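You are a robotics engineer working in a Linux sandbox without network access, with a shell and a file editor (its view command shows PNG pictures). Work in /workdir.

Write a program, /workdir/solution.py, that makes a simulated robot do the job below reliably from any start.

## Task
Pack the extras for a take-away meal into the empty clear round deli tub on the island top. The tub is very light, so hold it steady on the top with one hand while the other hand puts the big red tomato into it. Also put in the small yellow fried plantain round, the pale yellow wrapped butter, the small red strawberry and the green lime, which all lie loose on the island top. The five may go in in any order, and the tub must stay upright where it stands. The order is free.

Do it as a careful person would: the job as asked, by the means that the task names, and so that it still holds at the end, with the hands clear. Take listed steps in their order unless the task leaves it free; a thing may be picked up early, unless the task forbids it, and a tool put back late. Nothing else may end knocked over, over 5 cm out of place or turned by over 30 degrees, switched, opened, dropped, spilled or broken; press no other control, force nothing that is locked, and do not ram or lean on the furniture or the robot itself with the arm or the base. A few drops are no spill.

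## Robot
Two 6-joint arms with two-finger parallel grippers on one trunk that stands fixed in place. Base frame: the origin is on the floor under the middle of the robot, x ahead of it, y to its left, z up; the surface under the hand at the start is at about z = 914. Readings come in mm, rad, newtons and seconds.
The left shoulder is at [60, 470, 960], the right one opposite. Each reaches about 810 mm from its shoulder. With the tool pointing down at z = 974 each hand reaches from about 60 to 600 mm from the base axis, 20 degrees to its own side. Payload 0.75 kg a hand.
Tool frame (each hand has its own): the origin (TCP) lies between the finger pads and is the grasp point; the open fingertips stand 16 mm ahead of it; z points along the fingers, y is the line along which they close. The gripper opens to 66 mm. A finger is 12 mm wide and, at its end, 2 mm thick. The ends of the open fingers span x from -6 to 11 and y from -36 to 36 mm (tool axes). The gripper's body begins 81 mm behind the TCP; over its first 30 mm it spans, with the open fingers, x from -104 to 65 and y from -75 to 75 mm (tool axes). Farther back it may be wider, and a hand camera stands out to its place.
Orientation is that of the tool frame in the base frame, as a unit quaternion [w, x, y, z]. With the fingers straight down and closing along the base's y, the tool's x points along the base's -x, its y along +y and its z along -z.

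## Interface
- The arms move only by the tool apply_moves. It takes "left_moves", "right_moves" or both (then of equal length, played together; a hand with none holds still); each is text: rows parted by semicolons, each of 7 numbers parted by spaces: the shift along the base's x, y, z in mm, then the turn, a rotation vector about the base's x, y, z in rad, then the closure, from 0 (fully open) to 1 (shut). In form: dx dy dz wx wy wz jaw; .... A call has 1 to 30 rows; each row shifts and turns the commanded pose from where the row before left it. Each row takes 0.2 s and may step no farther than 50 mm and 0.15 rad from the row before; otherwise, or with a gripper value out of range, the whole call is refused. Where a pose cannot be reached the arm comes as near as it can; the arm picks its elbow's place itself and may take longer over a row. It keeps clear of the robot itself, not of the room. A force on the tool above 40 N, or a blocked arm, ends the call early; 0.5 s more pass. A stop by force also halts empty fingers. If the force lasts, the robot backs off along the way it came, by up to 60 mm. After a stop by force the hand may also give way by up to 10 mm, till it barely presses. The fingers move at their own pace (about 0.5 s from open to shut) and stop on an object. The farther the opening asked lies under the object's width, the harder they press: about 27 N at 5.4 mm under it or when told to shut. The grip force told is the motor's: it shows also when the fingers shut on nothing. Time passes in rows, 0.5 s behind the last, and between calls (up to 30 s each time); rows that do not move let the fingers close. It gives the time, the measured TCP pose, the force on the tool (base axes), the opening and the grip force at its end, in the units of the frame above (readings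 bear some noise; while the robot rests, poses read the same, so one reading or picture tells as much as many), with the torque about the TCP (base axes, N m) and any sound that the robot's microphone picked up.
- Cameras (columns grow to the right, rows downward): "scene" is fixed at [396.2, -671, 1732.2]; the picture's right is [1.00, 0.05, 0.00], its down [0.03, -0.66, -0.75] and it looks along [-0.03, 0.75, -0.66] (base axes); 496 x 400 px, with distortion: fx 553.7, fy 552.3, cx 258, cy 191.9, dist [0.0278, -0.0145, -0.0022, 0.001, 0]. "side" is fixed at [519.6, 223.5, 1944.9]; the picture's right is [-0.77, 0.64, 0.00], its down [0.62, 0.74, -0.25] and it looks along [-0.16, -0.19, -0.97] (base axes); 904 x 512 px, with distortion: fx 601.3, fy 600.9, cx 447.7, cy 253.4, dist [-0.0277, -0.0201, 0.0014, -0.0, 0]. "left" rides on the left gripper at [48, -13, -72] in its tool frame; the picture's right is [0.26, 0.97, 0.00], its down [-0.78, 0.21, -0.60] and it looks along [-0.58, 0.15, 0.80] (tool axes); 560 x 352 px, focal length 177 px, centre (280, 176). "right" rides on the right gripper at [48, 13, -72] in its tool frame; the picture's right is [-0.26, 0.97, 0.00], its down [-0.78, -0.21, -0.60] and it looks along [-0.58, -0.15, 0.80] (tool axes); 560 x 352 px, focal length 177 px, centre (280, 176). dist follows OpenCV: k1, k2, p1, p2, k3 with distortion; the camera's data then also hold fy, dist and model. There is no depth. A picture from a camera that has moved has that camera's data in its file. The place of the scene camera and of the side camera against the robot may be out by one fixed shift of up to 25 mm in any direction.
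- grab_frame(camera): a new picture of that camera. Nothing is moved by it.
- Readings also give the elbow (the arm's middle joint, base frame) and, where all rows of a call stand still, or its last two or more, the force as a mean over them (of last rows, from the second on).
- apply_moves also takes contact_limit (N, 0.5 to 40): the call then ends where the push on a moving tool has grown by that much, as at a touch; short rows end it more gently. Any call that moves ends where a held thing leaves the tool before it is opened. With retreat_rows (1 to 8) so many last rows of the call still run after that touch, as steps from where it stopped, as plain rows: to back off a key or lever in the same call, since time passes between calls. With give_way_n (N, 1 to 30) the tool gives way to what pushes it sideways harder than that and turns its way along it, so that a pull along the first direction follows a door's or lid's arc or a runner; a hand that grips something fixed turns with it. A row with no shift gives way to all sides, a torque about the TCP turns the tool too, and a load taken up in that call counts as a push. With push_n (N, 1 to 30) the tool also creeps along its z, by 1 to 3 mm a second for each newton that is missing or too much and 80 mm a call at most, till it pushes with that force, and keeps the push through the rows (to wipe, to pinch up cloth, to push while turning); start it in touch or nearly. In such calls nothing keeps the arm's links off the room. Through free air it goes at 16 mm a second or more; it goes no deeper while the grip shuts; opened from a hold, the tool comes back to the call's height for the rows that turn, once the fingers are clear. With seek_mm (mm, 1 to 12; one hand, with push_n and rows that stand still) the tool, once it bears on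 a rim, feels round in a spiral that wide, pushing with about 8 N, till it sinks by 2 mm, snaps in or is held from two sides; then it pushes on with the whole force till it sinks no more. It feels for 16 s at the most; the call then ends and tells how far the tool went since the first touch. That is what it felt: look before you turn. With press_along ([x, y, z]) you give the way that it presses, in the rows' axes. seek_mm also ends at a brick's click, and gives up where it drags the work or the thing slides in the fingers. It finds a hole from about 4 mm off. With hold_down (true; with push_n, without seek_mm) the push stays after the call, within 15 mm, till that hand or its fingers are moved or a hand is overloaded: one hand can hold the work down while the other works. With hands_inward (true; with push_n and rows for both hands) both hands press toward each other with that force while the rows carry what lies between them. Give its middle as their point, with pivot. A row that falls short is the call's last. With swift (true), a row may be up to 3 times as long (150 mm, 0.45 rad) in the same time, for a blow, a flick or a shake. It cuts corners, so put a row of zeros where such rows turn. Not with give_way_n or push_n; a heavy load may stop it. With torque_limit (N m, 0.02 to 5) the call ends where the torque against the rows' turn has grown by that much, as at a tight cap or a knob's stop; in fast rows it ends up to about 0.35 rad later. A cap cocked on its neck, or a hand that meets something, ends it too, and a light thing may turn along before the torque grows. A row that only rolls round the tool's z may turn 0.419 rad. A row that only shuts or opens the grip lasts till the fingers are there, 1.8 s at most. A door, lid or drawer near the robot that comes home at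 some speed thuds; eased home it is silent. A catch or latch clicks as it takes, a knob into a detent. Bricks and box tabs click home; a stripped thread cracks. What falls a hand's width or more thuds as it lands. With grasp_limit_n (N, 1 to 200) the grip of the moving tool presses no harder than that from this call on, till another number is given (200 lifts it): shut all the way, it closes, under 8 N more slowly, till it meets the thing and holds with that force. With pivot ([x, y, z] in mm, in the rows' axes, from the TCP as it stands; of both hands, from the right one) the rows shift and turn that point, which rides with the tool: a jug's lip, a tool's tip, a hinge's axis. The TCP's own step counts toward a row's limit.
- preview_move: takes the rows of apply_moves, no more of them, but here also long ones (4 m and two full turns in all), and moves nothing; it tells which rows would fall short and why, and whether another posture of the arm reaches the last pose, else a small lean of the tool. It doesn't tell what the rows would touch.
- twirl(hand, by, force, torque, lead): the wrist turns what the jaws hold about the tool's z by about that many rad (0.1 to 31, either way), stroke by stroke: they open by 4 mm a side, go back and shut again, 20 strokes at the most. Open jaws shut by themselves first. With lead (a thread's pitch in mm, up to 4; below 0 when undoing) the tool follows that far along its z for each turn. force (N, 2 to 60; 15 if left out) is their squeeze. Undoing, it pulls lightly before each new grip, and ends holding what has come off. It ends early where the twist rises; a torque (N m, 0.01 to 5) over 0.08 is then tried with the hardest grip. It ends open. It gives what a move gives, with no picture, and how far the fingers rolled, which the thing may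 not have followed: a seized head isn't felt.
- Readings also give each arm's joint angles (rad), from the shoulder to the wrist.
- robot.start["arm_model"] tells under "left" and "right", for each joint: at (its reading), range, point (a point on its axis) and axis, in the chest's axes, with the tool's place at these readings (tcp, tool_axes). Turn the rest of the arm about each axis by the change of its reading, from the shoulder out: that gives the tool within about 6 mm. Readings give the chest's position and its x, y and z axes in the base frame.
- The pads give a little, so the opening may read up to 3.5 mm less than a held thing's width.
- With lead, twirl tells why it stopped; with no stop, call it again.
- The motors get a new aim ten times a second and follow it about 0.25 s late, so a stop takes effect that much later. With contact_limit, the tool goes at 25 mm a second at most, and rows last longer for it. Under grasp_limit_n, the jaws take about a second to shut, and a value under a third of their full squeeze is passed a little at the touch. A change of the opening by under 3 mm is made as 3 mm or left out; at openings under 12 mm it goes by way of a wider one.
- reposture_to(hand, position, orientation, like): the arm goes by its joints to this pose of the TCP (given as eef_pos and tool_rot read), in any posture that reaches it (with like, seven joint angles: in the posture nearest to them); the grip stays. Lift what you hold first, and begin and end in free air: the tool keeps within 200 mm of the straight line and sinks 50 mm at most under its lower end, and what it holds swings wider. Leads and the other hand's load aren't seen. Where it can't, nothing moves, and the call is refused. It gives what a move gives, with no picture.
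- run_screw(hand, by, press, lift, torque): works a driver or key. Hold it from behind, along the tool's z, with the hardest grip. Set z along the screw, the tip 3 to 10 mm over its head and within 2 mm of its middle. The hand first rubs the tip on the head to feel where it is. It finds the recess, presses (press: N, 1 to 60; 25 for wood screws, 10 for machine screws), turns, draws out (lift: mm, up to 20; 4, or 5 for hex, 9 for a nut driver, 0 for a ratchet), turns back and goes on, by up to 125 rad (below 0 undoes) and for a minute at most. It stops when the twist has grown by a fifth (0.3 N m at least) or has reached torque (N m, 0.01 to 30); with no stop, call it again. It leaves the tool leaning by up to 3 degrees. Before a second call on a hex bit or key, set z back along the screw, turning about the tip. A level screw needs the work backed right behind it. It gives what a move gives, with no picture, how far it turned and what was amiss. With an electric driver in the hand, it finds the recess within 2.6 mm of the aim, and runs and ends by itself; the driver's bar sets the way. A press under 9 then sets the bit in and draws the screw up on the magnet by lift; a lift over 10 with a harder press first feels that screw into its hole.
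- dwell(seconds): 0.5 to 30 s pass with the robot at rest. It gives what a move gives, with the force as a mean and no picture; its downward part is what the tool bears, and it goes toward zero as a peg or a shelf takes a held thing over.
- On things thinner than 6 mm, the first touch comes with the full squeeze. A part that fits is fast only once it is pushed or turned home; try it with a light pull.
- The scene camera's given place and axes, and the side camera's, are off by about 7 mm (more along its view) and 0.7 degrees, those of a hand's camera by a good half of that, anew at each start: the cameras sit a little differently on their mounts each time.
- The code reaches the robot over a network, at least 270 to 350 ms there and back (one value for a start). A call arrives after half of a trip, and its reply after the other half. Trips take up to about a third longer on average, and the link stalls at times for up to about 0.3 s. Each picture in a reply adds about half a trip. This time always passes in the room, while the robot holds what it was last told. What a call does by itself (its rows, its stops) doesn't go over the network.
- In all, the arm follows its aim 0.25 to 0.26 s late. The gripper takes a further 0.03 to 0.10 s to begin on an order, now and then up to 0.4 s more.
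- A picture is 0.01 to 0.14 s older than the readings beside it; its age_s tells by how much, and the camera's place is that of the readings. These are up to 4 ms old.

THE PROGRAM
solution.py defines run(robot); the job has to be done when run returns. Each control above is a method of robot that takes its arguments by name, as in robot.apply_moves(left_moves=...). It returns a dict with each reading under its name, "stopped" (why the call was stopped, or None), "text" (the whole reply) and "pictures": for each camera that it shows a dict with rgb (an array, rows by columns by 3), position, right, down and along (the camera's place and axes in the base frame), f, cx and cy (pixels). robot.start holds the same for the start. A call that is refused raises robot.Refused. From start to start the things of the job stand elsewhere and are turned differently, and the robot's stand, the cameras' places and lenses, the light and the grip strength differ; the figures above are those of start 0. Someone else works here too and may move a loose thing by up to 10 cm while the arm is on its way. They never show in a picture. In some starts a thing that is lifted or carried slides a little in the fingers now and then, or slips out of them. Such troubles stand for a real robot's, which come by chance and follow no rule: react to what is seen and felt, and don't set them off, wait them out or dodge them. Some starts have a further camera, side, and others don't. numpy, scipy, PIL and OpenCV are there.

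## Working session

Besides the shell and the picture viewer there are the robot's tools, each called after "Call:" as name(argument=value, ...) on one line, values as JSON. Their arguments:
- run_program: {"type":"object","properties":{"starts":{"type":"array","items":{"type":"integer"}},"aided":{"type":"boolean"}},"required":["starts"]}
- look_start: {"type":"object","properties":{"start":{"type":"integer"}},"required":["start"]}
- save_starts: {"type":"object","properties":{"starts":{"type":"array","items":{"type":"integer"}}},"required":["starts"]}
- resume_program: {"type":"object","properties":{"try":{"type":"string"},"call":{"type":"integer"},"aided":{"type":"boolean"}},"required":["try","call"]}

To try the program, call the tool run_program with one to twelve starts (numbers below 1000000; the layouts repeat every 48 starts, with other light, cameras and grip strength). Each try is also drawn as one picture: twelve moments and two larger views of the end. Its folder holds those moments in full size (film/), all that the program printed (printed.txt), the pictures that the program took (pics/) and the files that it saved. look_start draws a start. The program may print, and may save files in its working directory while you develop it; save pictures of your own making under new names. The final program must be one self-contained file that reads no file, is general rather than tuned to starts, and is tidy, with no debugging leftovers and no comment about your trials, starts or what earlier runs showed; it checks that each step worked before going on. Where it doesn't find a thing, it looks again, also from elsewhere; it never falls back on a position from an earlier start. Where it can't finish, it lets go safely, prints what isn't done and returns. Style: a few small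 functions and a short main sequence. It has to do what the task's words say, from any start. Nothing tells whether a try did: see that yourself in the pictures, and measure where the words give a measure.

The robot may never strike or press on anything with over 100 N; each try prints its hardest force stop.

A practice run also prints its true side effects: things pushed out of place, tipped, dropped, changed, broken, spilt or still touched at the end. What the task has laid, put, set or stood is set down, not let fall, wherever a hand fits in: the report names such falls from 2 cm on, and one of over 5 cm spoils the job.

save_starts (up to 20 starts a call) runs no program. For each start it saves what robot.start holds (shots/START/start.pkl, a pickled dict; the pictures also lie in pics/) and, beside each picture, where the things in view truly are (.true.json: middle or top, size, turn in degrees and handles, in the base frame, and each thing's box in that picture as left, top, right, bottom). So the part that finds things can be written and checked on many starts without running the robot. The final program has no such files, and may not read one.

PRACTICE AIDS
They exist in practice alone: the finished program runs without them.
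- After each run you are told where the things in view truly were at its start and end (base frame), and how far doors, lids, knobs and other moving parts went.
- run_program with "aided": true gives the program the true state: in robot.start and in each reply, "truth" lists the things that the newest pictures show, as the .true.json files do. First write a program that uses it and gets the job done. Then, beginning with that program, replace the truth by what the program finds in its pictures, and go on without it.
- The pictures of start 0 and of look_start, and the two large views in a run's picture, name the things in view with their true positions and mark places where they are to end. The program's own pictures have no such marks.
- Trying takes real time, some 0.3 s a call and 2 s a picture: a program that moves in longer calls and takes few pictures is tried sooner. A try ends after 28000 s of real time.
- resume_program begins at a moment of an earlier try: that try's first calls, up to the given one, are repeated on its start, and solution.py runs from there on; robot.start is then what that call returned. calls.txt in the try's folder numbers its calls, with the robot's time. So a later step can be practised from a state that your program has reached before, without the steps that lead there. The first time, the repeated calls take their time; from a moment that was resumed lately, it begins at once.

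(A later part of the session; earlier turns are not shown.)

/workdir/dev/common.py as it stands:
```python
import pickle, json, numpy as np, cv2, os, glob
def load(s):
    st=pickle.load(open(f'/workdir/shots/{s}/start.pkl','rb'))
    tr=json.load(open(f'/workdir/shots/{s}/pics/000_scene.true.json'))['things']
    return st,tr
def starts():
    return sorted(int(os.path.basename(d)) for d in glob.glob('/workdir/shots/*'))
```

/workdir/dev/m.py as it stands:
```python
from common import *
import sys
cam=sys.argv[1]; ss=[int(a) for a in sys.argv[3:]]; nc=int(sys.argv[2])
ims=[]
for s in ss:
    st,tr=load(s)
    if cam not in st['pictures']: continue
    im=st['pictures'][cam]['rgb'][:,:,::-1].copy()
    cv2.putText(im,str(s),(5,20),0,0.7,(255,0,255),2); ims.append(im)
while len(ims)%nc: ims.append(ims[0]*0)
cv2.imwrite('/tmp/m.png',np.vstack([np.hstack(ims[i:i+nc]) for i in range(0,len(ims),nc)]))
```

View /tmp/m.png

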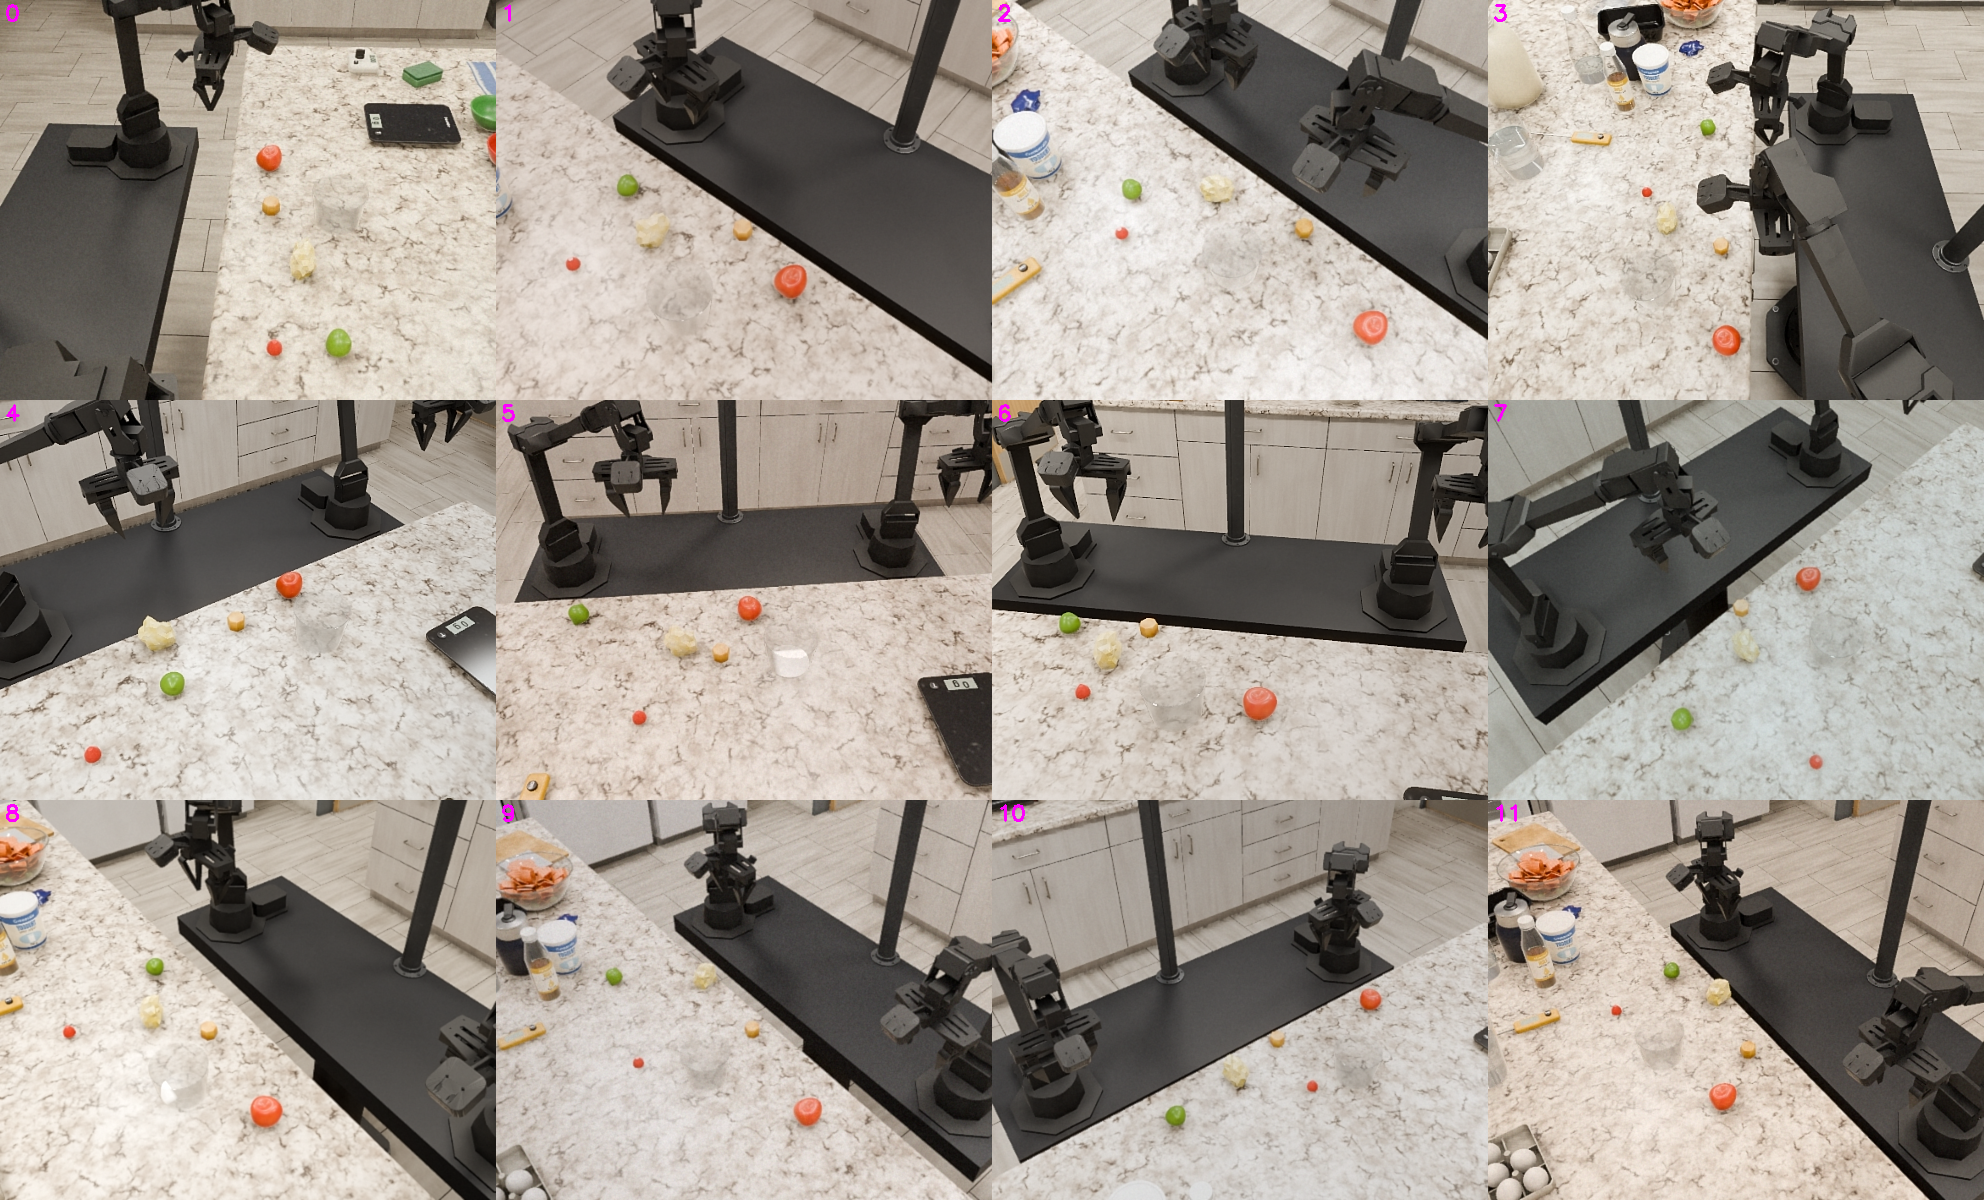

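```bash
cd /workdir/dev; cat > b.py <<'E'
from common import *
names=['empty deli tub','tomato','fried plantain round','wrapped butter','hulled strawberry','lime']
A=[]
for s in starts():
    st,tr=load(s)
    d={t['name']:t for t in tr}
    A.append([d[n]['centre'][:2] if n in d else [np.nan]*2 for n in names])
    print(s,'side' in st['pictures'],A[-1],[n for n in names if n not in d or 'box' not in d[n]], d['wrapped butter']['yaw'], {tuple(d[n]['size']) for n in names if n in d}=={(112,112,78),(60,58,51),(38,38,28),(75,50,62),(27,27,27),(45,53,45)})
A=np.array(A)
for i,n in enumerate(names): print(n,np.nanmin(A[:,i],0),np.nanmax(A[:,i],0), 'dist to tub',np.nanmin(np.linalg.norm(A[:,i]-A[:,0],axis=1)))
for i in range(6):
  print([round(np.nanmin(np.linalg.norm(A[:,i]-A[:,j],axis=1))) for j in range(6)])
ims=[]
for cam in ['scene','side']:
  for s in range(20):
    st,_=load(s); tr=json.load(open(f'/workdir/shots/{s}/pics/000_{cam}.true.json'))['things']
    t=[t for t in tr if t['name']==names[0]][0]
    if 'box' not in t: ims.append(np.zeros((240,240,3),np.uint8)); continue
    b=t['box']; c=((b[0]+b[2])/2,(b[1]+b[3])/2)
    im=cv2.getRectSubPix(st['pictures'][cam]['rgb'][:,:,::-1].copy(),(100,100),c)
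    ims.append(cv2.resize(im,(240,240),interpolation=cv2.INTER_CUBIC))
cv2.imwrite('/tmp/m2.png',np.vstack([np.hstack(ims[i:i+8]) for i in range(0,40,8)]))
E
python3 b.py; python3 m.py side 2 0 1 2 3 5 6
```

```text
0 True [[529.0, 170.0], [384.0, 342.0], [392.0, 190.0], [456.0, 34.0], [407.0, -147.0], [509.0, -140.0]] [] 88.0 True
1 True [[472.0, -65.0], [315.0, 51.0], [282.0, -89.0], [397.0, -216.0], [535.0, -286.0], [351.0, -339.0]] [] 178.0 True
2 True [[444.0, 72.0], [374.0, 337.0], [292.0, 125.0], [343.0, -70.0], [544.0, -149.0], [465.0, -211.0]] [] -46.0 True
3 True [[510.0, 131.0], [342.0, 245.0], [368.0, 31.0], [501.0, -34.0], [567.0, -121.0], [427.0, -341.0]] [] -83.0 True
4 True [[454.0, 56.0], [309.0, 83.0], [339.0, -72.0], [297.0, -230.0], [474.0, -418.0], [418.0, -252.0]] [] 57.0 True
5 True [[491.0, 82.0], [348.0, 14.0], [466.0, -61.0], [436.0, -146.0], [603.0, -221.0], [325.0, -381.0]] [] 77.0 True
6 True [[518.0, 3.0], [501.0, 150.0], [329.0, -104.0], [412.0, -161.0], [508.0, -173.0], [344.0, -273.0]] [] 8.0 True
7 True [[529.0, -35.0], [375.0, 58.0], [322.0, -114.0], [403.0, -176.0], [667.0, -239.0], [432.0, -375.0]] [] -8.0 True
8 True [[518.0, 38.0], [425.0, 186.0], [399.0, -55.0], [474.0, -172.0], [640.0, -236.0], [392.0, -313.0]] [] 54.0 True
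9 True [[515.0, 90.0], [416.0, 319.0], [355.0, 54.0], [335.0, -175.0], [623.0, -32.0], [524.0, -332.0]] [] 18.0 True
10 True [[479.0, 118.0], [327.0, 327.0], [288.0, 36.0], [322.0, -115.0], [454.0, 8.0], [345.0, -291.0]] [] -173.0 True
11 True [[494.0, -28.0], [448.0, 167.0], [324.0, 81.0], [279.0, -122.0], [524.0, -223.0], [337.0, -275.0]] [] 20.0 True
12 True [[492.0, 109.0], [358.0, 154.0], [314.0, -69.0], [449.0, -36.0], [585.0, -139.0], [356.0, -257.0]] [] -10.0 True
13 True [[501.0, -42.0], [512.0, 158.0], [372.0, 8.0], [347.0, -218.0], [606.0, -181.0], [499.0, -376.0]] [] -117.0 True
14 True [[488.0, 81.0], [393.0, 323.0], [333.0, 160.0], [316.0, -148.0], [570.0, -25.0], [306.0, -277.0]] [] 41.0 True
15 True [[465.0, 122.0], [316.0, 62.0], [342.0, -20.0], [353.0, -181.0], [467.0, -252.0], [455.0, -182.0]] [] -57.0 True
16 True [[489.0, 71.0], [404.0, 216.0], [282.0, -33.0], [429.0, -108.0], [613.0, -276.0], [285.0, -288.0]] [] -19.0 True
17 True [[465.0, 191.0], [323.0, 314.0], [295.0, 71.0], [439.0, -51.0], [583.0, 67.0], [444.0, -187.0]] [] 164.0 True
18 True [[472.0, 101.0], [328.0, 22.0], [336.0, -81.0], [405.0, -182.0], [586.0, -226.0], [290.0, -334.0]] [] 173.0 True
19 True [[454.0, 124.0], [405.0, 409.0], [266.0, 242.0], [302.0, -50.0], [498.0, -164.0], [399.0, -195.0]] [] -35.0 True
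20 True [[584.0, 32.0], [387.0, 107.0], [526.0, -81.0], [426.0, -318.0], [701.0, -197.0], [479.0, -208.0]] [] 127.0 True
21 True [[462.0, 190.0], [350.0, 106.0], [357.0, 20.0], [450.0, -15.0], [591.0, -25.0], [363.0, -141.0]] [] -43.0 True
22 True [[423.0, 148.0], [353.0, 374.0], [309.0, 190.0], [293.0, -10.0], [543.0, -128.0], [440.0, -245.0]] [] -38.0 True
23 True [[487.0, -7.0], [459.0, 215.0], [315.0, -108.0], [413.0, -169.0], [581.0, -134.0], [380.0, -355.0]] [] -142.0 True
24 True [[468.0, -20.0], [401.0, 212.0], [286.0, 48.0], [345.0, -88.0], [460.0, -241.0], [305.0, -203.0]] [] -105.0 True
25 True [[495.0, 97.0], [347.0, 146.0], [386.0, -4.0], [373.0, -199.0], [627.0, -273.0], [463.0, -303.0]] [] -78.0 True
26 True [[484.0, -16.0], [442.0, 211.0], [342.0, -12.0], [305.0, -177.0], [497.0, -214.0], [344.0, -284.0]] [] -7.0 True
27 True [[586.0, 263.0], [397.0, 259.0], [512.0, 77.0], [489.0, -8.0], [629.0, -195.0], [397.0, -201.0]] [] -125.0 True
28 True [[530.0, 64.0], [514.0, 213.0], [351.0, 84.0], [376.0, -174.0], [510.0, -164.0], [445.0, -280.0]] [] 108.0 True
29 True [[523.0, 30.0], [480.0, 206.0], [384.0, -49.0], [333.0, -187.0], [497.0, -68.0], [425.0, -181.0]] [] 122.0 True
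30 True [[481.0, 17.0], [420.0, 214.0], [365.0, 67.0], [320.0, -110.0], [591.0, -36.0], [501.0, -327.0]] [] 142.0 True
31 True [[516.0, 111.0], [458.0, 323.0], [478.0, -52.0], [375.0, -50.0], [587.0, -139.0], [415.0, -320.0]] [] -149.0 True
32 True [[522.0, 27.0], [469.0, 200.0], [330.0, 11.0], [346.0, -103.0], [572.0, -168.0], [483.0, -118.0]] [] -63.0 True
33 True [[533.0, 22.0], [325.0, 141.0], [399.0, -15.0], [332.0, -92.0], [484.0, -141.0], [355.0, -262.0]] [] 2.0 True
34 True [[536.0, 6.0], [328.0, 71.0], [416.0, 30.0], [415.0, -168.0], [635.0, -259.0], [407.0, -372.0]] [] 28.0 True
35 True [[464.0, -59.0], [302.0, 196.0], [320.0, 13.0], [440.0, -180.0], [622.0, -241.0], [395.0, -325.0]] [] 94.0 True
36 True [[539.0, 98.0], [423.0, 235.0], [345.0, 21.0], [424.0, -139.0], [651.0, -232.0], [396.0, -349.0]] [] 10.0 True
37 True [[486.0, 67.0], [518.0, 251.0], [322.0, 135.0], [329.0, -83.0], [520.0, -90.0], [490.0, -239.0]] [] -127.0 True
38 True [[395.0, -19.0], [392.0, 127.0], [400.0, -190.0], [304.0, -272.0], [558.0, -278.0], [417.0, -305.0]] [] 102.0 True
39 True [[450.0, 68.0], [420.0, 216.0], [367.0, -95.0], [510.0, -145.0], [377.0, -167.0], [500.0, -329.0]] [] -138.0 True
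40 True [[459.0, -14.0], [338.0, 211.0], [318.0, 43.0], [315.0, -56.0], [533.0, -179.0], [456.0, -198.0]] [] -178.0 True
41 True [[487.0, 146.0], [437.0, 306.0], [326.0, 33.0], [465.0, -64.0], [416.0, 37.0], [366.0, -160.0]] [] -9.0 True
42 True [[453.0, 144.0], [339.0, 317.0], [321.0, 193.0], [279.0, -31.0], [488.0, 2.0], [347.0, -193.0]] [] -8.0 True
43 True [[489.0, 109.0], [380.0, 129.0], [300.0, 67.0], [384.0, -1.0], [552.0, -99.0], [426.0, -297.0]] [] -91.0 True
44 True [[487.0, 109.0], [355.0, 314.0], [330.0, 86.0], [428.0, -54.0], [544.0, -252.0], [489.0, -306.0]] [] -142.0 True
45 True [[509.0, 108.0], [361.0, 246.0], [408.0, -33.0], [491.0, -23.0], [427.0, -111.0], [362.0, -308.0]] [] 169.0 True
46 True [[484.0, 74.0], [272.0, 240.0], [328.0, 39.0], [288.0, -80.0], [536.0, -174.0], [304.0, -233.0]] [] -150.0 True
47 True [[462.0, 39.0], [404.0, 199.0], [278.0, 30.0], [426.0, -125.0], [496.0, -87.0], [442.0, -291.0]] [] 74.0 True
48 True [[529.0, 170.0], [384.0, 342.0], [392.0, 190.0], [456.0, 34.0], [407.0, -147.0], [509.0, -140.0]] [] 88.0 True
49 True [[472.0, -65.0], [315.0, 51.0], [282.0, -89.0], [397.0, -216.0], [535.0, -286.0], [350.0, -339.0]] [] 178.0 True
50 True [[444.0, 72.0], [374.0, 337.0], [292.0, 125.0], [343.0, -70.0], [544.0, -149.0], [465.0, -211.0]] [] -46.0 True
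51 True [[510.0, 131.0], [342.0, 245.0], [368.0, 31.0], [501.0, -34.0], [567.0, -121.0], [427.0, -341.0]] [] -83.0 True
52 True [[454.0, 56.0], [309.0, 83.0], [339.0, -72.0], [297.0, -230.0], [474.0, -418.0], [418.0, -252.0]] [] 57.0 True
53 True [[491.0, 82.0], [348.0, 14.0], [466.0, -61.0], [436.0, -146.0], [603.0, -221.0], [325.0, -381.0]] [] 77.0 True
54 True [[518.0, 3.0], [501.0, 150.0], [329.0, -104.0], [412.0, -161.0], [508.0, -173.0], [344.0, -273.0]] [] 7.0 True
55 True [[529.0, -35.0], [375.0, 57.0], [322.0, -114.0], [403.0, -176.0], [667.0, -239.0], [432.0, -375.0]] [] -8.0 True
56 True [[518.0, 38.0], [425.0, 186.0], [399.0, -55.0], [474.0, -172.0], [640.0, -236.0], [392.0, -313.0]] [] 54.0 True
57 True [[515.0, 90.0], [416.0, 319.0], [355.0, 54.0], [335.0, -175.0], [623.0, -32.0], [524.0, -332.0]] [] 18.0 True
58 True [[479.0, 118.0], [327.0, 327.0], [288.0, 36.0], [322.0, -115.0], [454.0, 8.0], [345.0, -291.0]] [] -173.0 True
59 True [[494.0, -28.0], [448.0, 167.0], [324.0, 81.0], [279.0, -122.0], [524.0, -223.0], [337.0, -275.0]] [] 20.0 True
empty deli tub [395. -65.] [586. 263.] dist to tub 0.0
tomato [272.  14.] [518. 409.] dist to tub 110.81967334368028
fried plantain round [ 266. -190.] [526. 242.] dist to tub 121.49074038789952
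wrapped butter [ 279. -318.] [510.  34.] dist to tub 123.35720489699821
hulled strawberry [ 377. -418.] [701.  67.] dist to tub 101.39033484509261
lime [ 285. -381.] [ 524. -118.] dist to tub 150.1532550429727
[0, 111, 121, 123, 101, 150]
[111, 0, 86, 130, 270, 247]
[121, 86, 0, 84, 73, 116]
[123, 130, 84, 0, 80, 92]
[101, 270, 73, 80, 0, 71]
[150, 247, 116, 92, 71, 0]
```

View /tmp/m2.png

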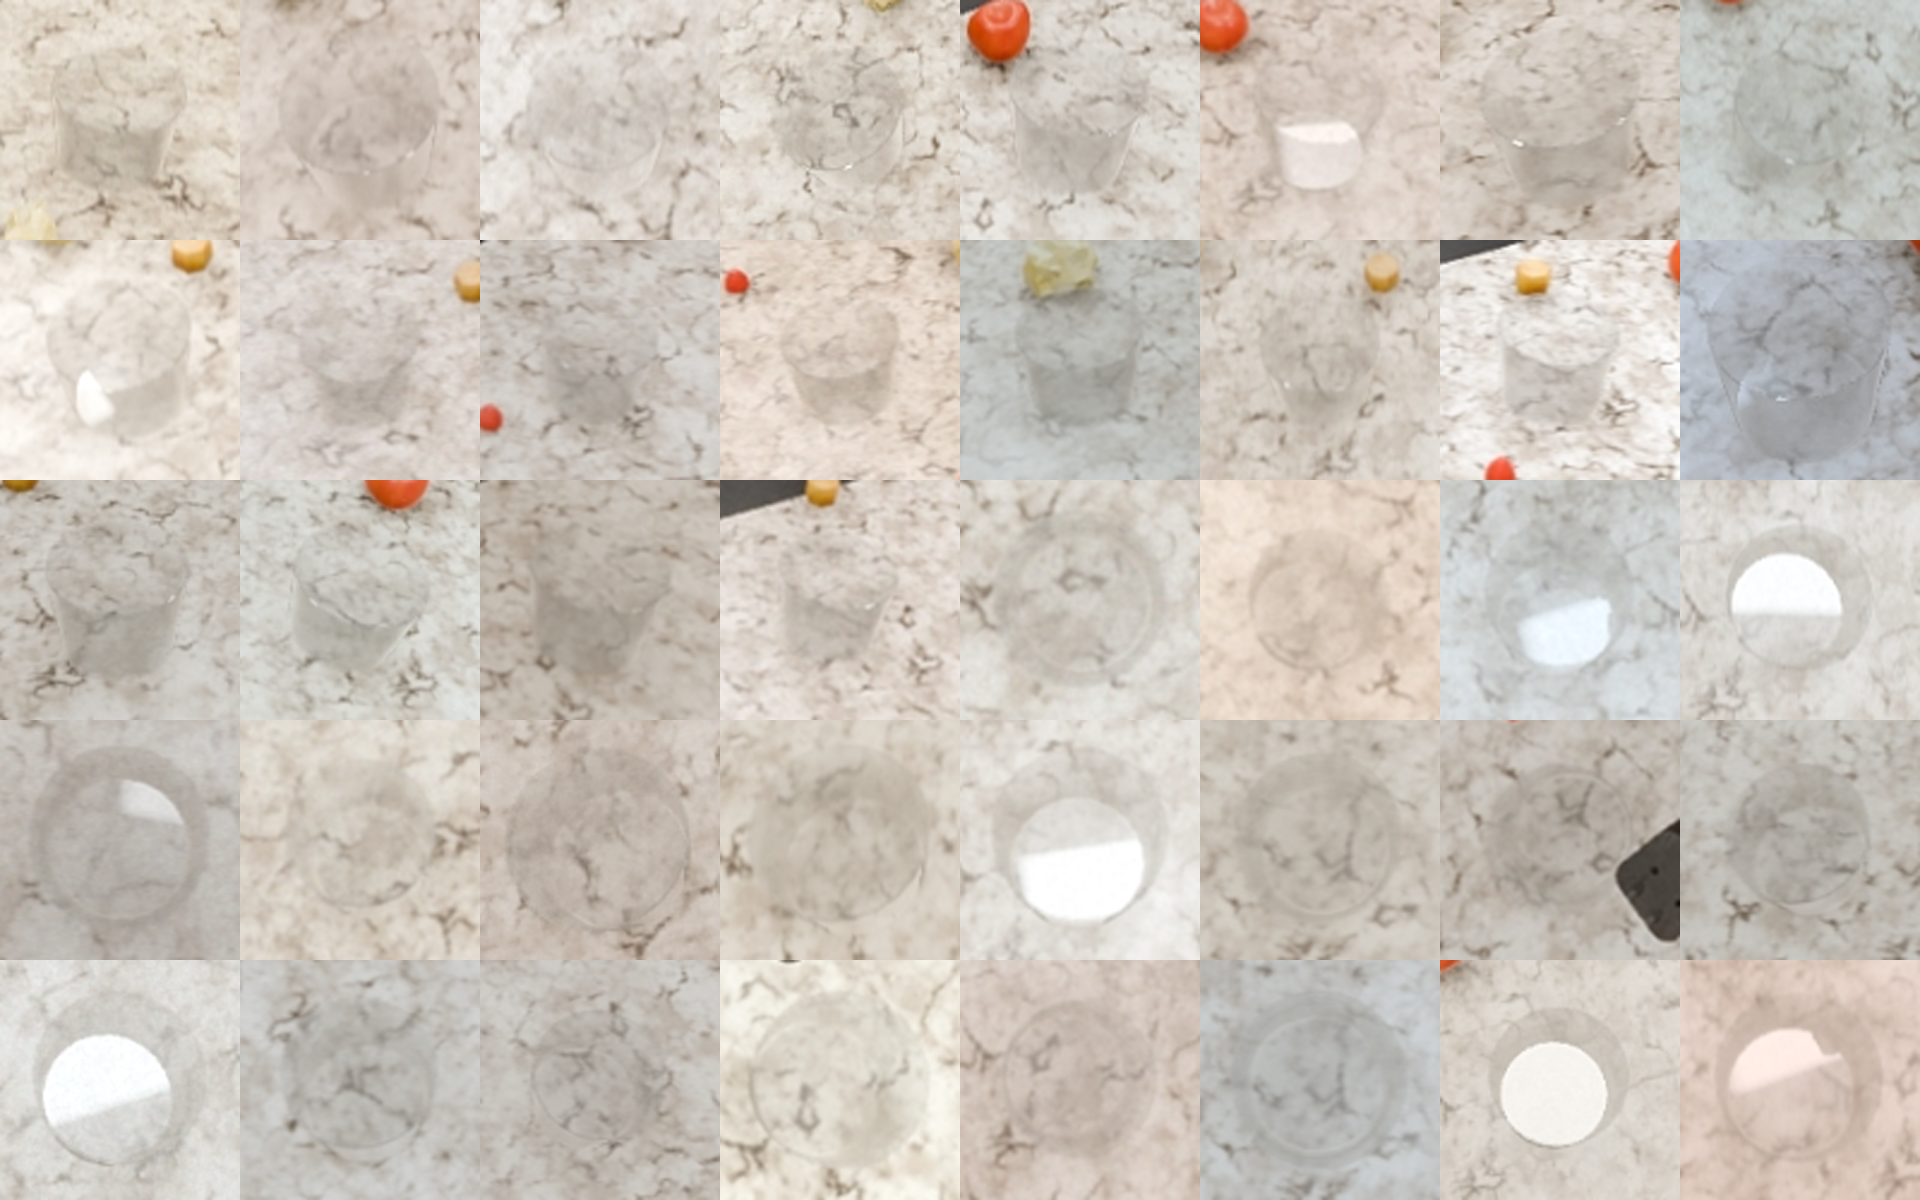

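View /tmp/m.png

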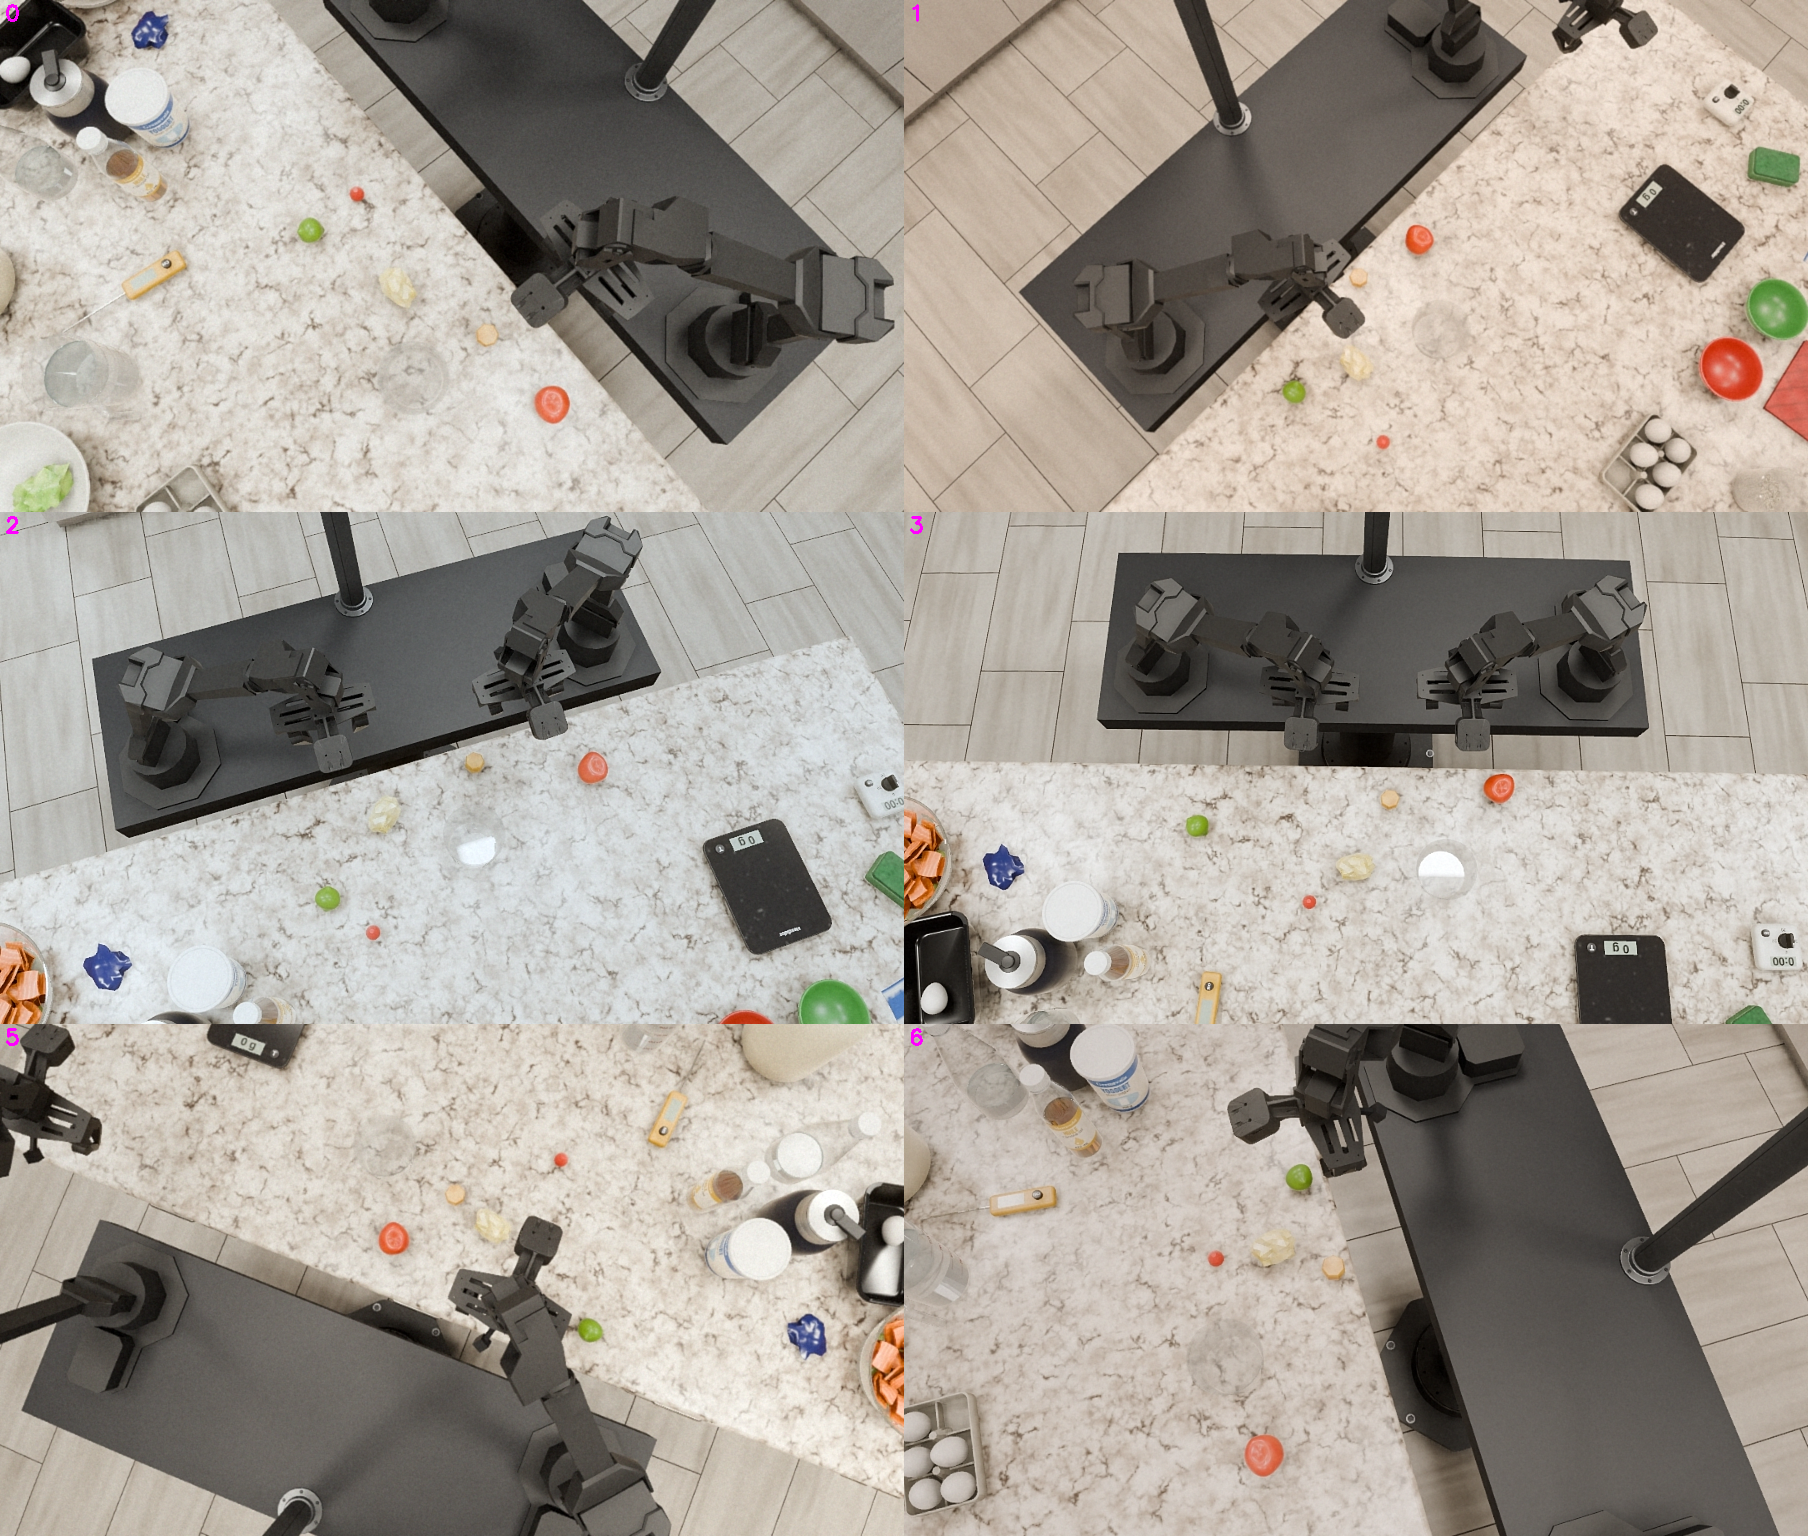

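```bash
cd /workdir/dev; cat > c.py <<'E'
from common import *
names=['empty deli tub','tomato','fried plantain round','wrapped butter','hulled strawberry','lime']
L=np.array([60,470]);R=np.array([60,-470])
for s in range(48):
    st,tr=load(s)
    d={t['name']:t for t in tr}
    print(s,' | '.join('%s L%3d R%3d'%(n.split()[-1][:4],np.linalg.norm(d[n]['centre'][:2]-L),np.linalg.norm(d[n]['centre'][:2]-R)) for n in names))
E
python3 c.py
cat > /workdir/solution.py <<'E'
import numpy as np, pickle, time
def run(robot):
    log=[]
    def show(tag,r):
        print(tag,r['time_s'],r.get('left_eef_pos'),r.get('left_tool_rot'),r.get('left_contact_force'),r.get('left_gripper_width'),r.get('left_grasp_force'),r.get('stopped'),list(r.get('pictures',{})))
        log.append((tag,r))
    show('start',robot.start)
    print(robot.start.keys()); print(dir(robot))
    def mv(d,n,w=(0,0,0),jaw=0,**k):
        row=' '.join('%.4f'%(v/n) for v in (*d,*w))+' %.3f'%jaw
        r=robot.apply_moves(left_moves=';'.join([row]*n),**k); show('mv %s %s'%(d,w),r); return r
    def pic(c='left'):
        r=robot.grab_frame(camera=c); show('pic '+c,r); return r
    r=mv((0,0,0),1); print(r['text']); print(r.keys())
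    r=pic(); print(r['text']); print(r.keys())
    r=robot.preview_move(left_moves='600 0 0 0 0 0 0'); print(r)
    mv((0,0,0),1)
    mv((100,0,-60),5); pic()
    mv((0,0,0),2)
    mv((60,-40,-40),5); pic()
    mv((60,0,0),4); pic()
    mv((0,0,-40),4); pic(); pic('scene'); pic('side')
    mv((0,0,0),4,jaw=0.5); pic()
    mv((0,0,0),4,jaw=1); pic()
    for i in range(4): mv((2,0,0),1)
    for i in range(4): mv((-2,0,0),1)
    for i in range(4): mv((0,2,0),1)
    for i in range(4): mv((0,0,2),1)
    for i in range(4): mv((0,0,-2),1)
    mv((-100,0,0),5,w=(0,-0.6,0)); pic(); pic('scene')
    mv((0,0,0),5,w=(0,-0.6,0)); pic(); pic('scene'); pic('side')
    pickle.dump(log,open('log.pkl','wb'))
E
```

```text
0 tub L556 R793 | toma L348 R874 | roun L434 R738 | butt L588 R640 | stra L707 R474 | lime L757 R557
1 tub L675 R577 | toma L490 R580 | roun L601 R440 | butt L764 R422 | stra L892 R509 | lime L859 R319
2 tub L553 R664 | toma L341 R865 | roun L415 R638 | butt L609 R489 | stra L785 R580 | lime L792 R480
3 tub L563 R750 | toma L360 R768 | roun L536 R588 | butt L669 R620 | stra L778 R615 | lime L890 R389
4 tub L571 R657 | toma L460 R606 | roun L609 R486 | butt L739 R337 | stra L979 R417 | lime L805 R419
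5 tub L579 R700 | toma L539 R563 | roun L668 R576 | butt L721 R496 | stra L878 R597 | lime L891 R279
6 tub L654 R658 | toma L544 R760 | roun L633 R454 | butt L722 R468 | stra L783 R537 | lime L795 R345
7 tub L689 R639 | toma L518 R614 | roun L640 R442 | butt L731 R451 | stra L933 R649 | lime L923 R383
8 tub L629 R683 | toma L462 R750 | roun L624 R535 | butt L763 R510 | stra L913 R625 | lime L850 R367
9 tub L592 R721 | toma L386 R865 | roun L509 R601 | butt L701 R403 | stra L754 R713 | lime L926 R484
10 tub L547 R722 | toma L302 R840 | roun L490 R554 | butt L640 R441 | stra L607 R619 | lime L812 R336
11 tub L660 R619 | toma L492 R745 | roun L470 R610 | butt L631 R411 | stra L833 R525 | lime L794 R338
12 tub L562 R722 | toma L434 R691 | roun L595 R474 | butt L638 R582 | stra L804 R620 | lime L784 R364
13 tub L675 R614 | toma L549 R773 | roun L557 R570 | butt L745 R381 | stra L849 R617 | lime L953 R448
14 tub L578 R697 | toma L364 R860 | roun L413 R686 | butt L668 R411 | stra L710 R676 | lime L786 R312
15 tub L533 R717 | toma L481 R590 | roun L565 R531 | butt L713 R411 | stra L828 R461 | lime L762 R488
16 tub L585 R690 | toma L427 R767 | roun L549 R490 | butt L685 R516 | stra L928 R586 | lime L790 R289
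17 tub L491 R775 | toma L305 R826 | roun L463 R589 | butt L644 R564 | stra L660 R749 | lime L760 R477
18 tub L553 R704 | toma L522 R560 | roun L616 R476 | butt L737 R449 | stra L872 R579 | lime L836 R267
19 tub L524 R712 | toma L350 R944 | roun L307 R741 | butt L573 R484 | stra L770 R534 | lime L746 R436
20 tub L682 R725 | toma L488 R663 | roun L721 R607 | butt L868 R396 | stra L925 R696 | lime L797 R494
21 tub L489 R772 | toma L465 R644 | roun L539 R572 | butt L622 R599 | stra L725 R692 | lime L682 R447
22 tub L485 R716 | toma L308 R893 | roun L374 R705 | butt L533 R515 | stra L768 R591 | lime L809 R441
23 tub L640 R629 | toma L473 R792 | roun L631 R442 | butt L730 R463 | stra L797 R619 | lime L884 R340
24 tub L637 R607 | toma L427 R762 | roun L478 R565 | butt L626 R476 | stra L815 R460 | lime L716 R362
25 tub L573 R714 | toma L432 R679 | roun L575 R568 | butt L738 R414 | stra L934 R600 | lime L871 R436
26 tub L644 R621 | toma L461 R780 | roun L558 R537 | butt L691 R381 | stra L811 R506 | lime L805 R339
27 tub L565 R902 | toma L397 R803 | roun L598 R709 | butt L642 R630 | stra L875 R631 | lime L750 R431
28 tub L621 R711 | toma L521 R820 | roun L483 R625 | butt L717 R432 | stra L777 R544 | lime L843 R429
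29 tub L638 R681 | toma L496 R795 | roun L611 R531 | butt L711 R393 | stra L693 R593 | lime L746 R465
30 tub L618 R643 | toma L441 R772 | roun L505 R617 | butt L635 R444 | stra L733 R685 | lime L910 R463
31 tub L580 R738 | toma L424 R887 | roun L668 R591 | butt L607 R525 | stra L805 R622 | lime L866 R385
32 tub L640 R678 | toma L490 R784 | roun L532 R551 | butt L640 R465 | stra L818 R594 | lime L724 R550
33 tub L651 R682 | toma L422 R665 | roun L591 R567 | butt L624 R465 | stra L743 R536 | lime L789 R360
34 tub L664 R673 | toma L480 R603 | roun L565 R613 | butt L730 R466 | stra L928 R612 | lime L910 R360
35 tub L665 R576 | toma L365 R708 | roun L525 R548 | butt L752 R478 | stra L906 R606 | lime L862 R365
36 tub L606 R743 | toma L432 R792 | roun L531 R567 | butt L709 R491 | stra L917 R637 | lime L885 R357
37 tub L586 R685 | toma L507 R854 | roun L425 R659 | butt L614 R471 | stra L724 R596 | lime L829 R488
38 tub L592 R561 | toma L477 R683 | roun L742 R440 | butt L781 R314 | stra L898 R533 | lime L853 R393
39 tub L560 R664 | toma L440 R774 | roun L643 R484 | butt L762 R555 | stra L711 R438 | lime L912 R462
40 tub L627 R605 | toma L379 R735 | roun L498 R574 | butt L584 R486 | stra L803 R555 | lime L776 R480
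41 tub L536 R749 | toma L411 R862 | roun L511 R569 | butt L670 R573 | stra L560 R619 | lime L700 R435
42 tub L510 R729 | toma L318 R834 | roun L380 R712 | butt L546 R490 | stra L634 R637 | lime L722 R398
43 tub L560 R720 | toma L467 R679 | roun L469 R588 | butt L571 R570 | stra L752 R616 | lime L849 R404
44 tub L559 R719 | toma L333 R837 | roun L469 R618 | butt L640 R555 | stra L869 R530 | lime L886 R459
45 tub L576 R731 | toma L375 R776 | roun L611 R558 | butt L654 R620 | stra L687 R513 | lime L834 R342
46 tub L580 R689 | toma L312 R740 | roun L507 R575 | butt L595 R451 | stra L800 R560 | lime L744 R340
47 tub L589 R648 | toma L437 R752 | roun L491 R545 | butt L698 R502 | stra L707 R580 | lime L851 R421
```

Call:
run_program(starts=[0], aided=true)

```text
start 0: the program crashed; ended at 2 s after 2 calls; force stops 0; side effects: none; picture: runs/004_start0/film.png
truly, at the start (base frame, mm): empty deli tub middle [529.0, 170.0, 953.0], turned 136.0 degrees; tomato middle [384.0, 342.0, 938.0], turned 67.0 degrees; fried plantain round middle [392.0, 190.0, 928.0], turned -23.0 degrees; wrapped butter middle [456.0, 34.0, 945.0], turned 88.0 degrees; hulled strawberry middle [407.0, -147.0, 927.0], turned -29.0 degrees; lime middle [509.0, -140.0, 933.0], turned -121.0 degrees; lid middle [598.0, -475.0, 1032.0], turned 180.0 degrees; yogurt tub middle [598.0, -475.0, 974.0], turned 180.0 degrees; empty blue sachet middle [510.0, -665.0, 925.0], turned -150.0 degrees; lid middle [683.0, -393.0, 1113.0], turned -170.0 degrees; vacuum flask lid middle [684.0, -558.0, 1071.0], turned 155.0 degrees; folded salmon slice middle [517.0, -771.0, 981.0], turned 85.0 degrees; oil bottle middle [683.0, -393.0, 1016.0], turned -170.0 degrees; vacuum flask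 middle [685.0, -555.0, 989.0], turned 155.0 degrees; folded salmon slice middle [523.0, -788.0, 965.0], turned 116.0 degrees; folded salmon slice middle [441.0, -841.0, 981.0], turned 164.0 degrees
truly, at the end (base frame, mm): empty deli tub middle [529.0, 170.0, 953.0], turned 136.0 degrees; tomato middle [384.0, 342.0, 938.0], turned 67.0 degrees; fried plantain round middle [392.0, 190.0, 928.0], turned -23.0 degrees; wrapped butter middle [456.0, 34.0, 945.0], turned 88.0 degrees; hulled strawberry middle [407.0, -147.0, 927.0], turned -29.0 degrees; lime middle [509.0, -140.0, 933.0], turned -121.0 degrees; lid middle [598.0, -475.0, 1032.0], turned 180.0 degrees; yogurt tub middle [598.0, -475.0, 974.0], turned 180.0 degrees; empty blue sachet middle [510.0, -665.0, 925.0], turned -150.0 degrees; lid middle [683.0, -393.0, 1113.0], turned -170.0 degrees; vacuum flask lid middle [684.0, -558.0, 1071.0], turned 155.0 degrees; folded salmon slice middle [517.0, -771.0, 981.0], turned 85.0 degrees; oil bottle middle [683.0, -393.0, 1016.0], turned -170.0 degrees; vacuum flask middle [685.0, -555.0, 989.0], turned 155.0 degrees; folded salmon slice middle [523.0, -788.0, 965.0], turned 116.0 degrees; folded salmon slice middle [441.0, -841.0, 981.0], turned 164.0 degrees
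'__gt__', '__hash__', '__init__', '__init_subclass__', '__le__', '__lt__', '__module__', '__ne__', '__new__', '__reduce__', '__reduce_ex__', '__repr__', '__setattr__', '__sizeof__', '__static_attributes__', '__str__', '__subclasshook__', '__weakref__', '_answer', '_n', 'start']
mv (0, 0, 0) (0, 0, 0) 0.9 [280.4, 217.0, 1179.3] [-0.004, 0.0, 1.0, 0.004] [-2.1, 2.0, -4.2] 66.0 0.1 None []
time_s: 0.9
left_eef_pos: [280.4, 217.0, 1179.3]
left_tool_rot: [-0.004, 0.0, 1.0, 0.004]
left_contact_force: [-2.1, 2.0, -4.2]
left_mean force: [-2.27, 2.1, -3.61]
left_torque: [-0.33, -0.21, -0.01]
left_gripper_width: 66.0
left_grasp_force: 0.1
left_joint angles: [0.855, 0.01, 0.0, 1.15, 0.0, 1.991, 0.853]
left_elbow: [100.9, 423.0, 1259.0]
right_eef_pos: [300.4, -470.3, 1158.5]
right_tool_rot: [-0.003, 0.002, 1.0, -0.001]
right_contact_force: [0.1, -0.5, -1.7]
right_mean force: [-0.74, 0.52, -1.31]
right_torque: [-0.03, -0.3, -0.04]
right_gripper_width: 66.0
right_grasp_force: 0.0
right_joint angles: [0.0, -0.337, 0.0, 1.583, -0.002, 1.901, 0.002]
right_elbow: [17.0, -469.9, 1263.2]
left joints allow a turn about the tool's z of: [3.84, -2.094]
chest position: [-0.2, 0.1, 960.0]
chest axes: [[1.0, 0.0, 0.0], [0.0, 1.0, 0.0], [0.0, 0.0, 1.0]]
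dict_keys(['stopped', 'text', 'time_s', 'left_eef_pos', 'left_tool_rot', 'left_contact_force', 'left_mean force', 'left_torque', 'left_gripper_width', 'left_grasp_force', 'left_joint angles', 'left_elbow', 'right_eef_pos', 'right_tool_rot', 'right_contact_force', 'right_mean force', 'right_torque', 'right_gripper_width', 'right_grasp_force', 'right_joint angles', 'right_elbow', "left joints allow a turn about the tool's z of", 'chest position', 'chest axes', 'truth', 'pictures'])
Traceback (most recent call last):
  File "solution.py", line 15, in run
    r=pic(); print(r['text']); print(r.keys())
  File "solution.py", line 13, in pic
    r=robot.grab_frame(camera=c); show('pic '+c,r); return r
                                  ~~~~^^^^^^^^^^^^
  File "solution.py", line 5, in show
    print(tag,r['time_s'],r.get('left_eef_pos'),r.get('left_tool_rot'),r.get('left_contact_force'),r.get('left_gripper_width'),r.get('left_grasp_force'),r.get('stopped'),list(r.get('pictures',{})))
              ~^^^^^^^^^^
KeyError: 'time_s'
```

```bash
cd /workdir; sed -i "s/r\['time_s'\]/r.get('time_s')/; s/; print(dir(robot))//" solution.py
```

```text
(no output)
```

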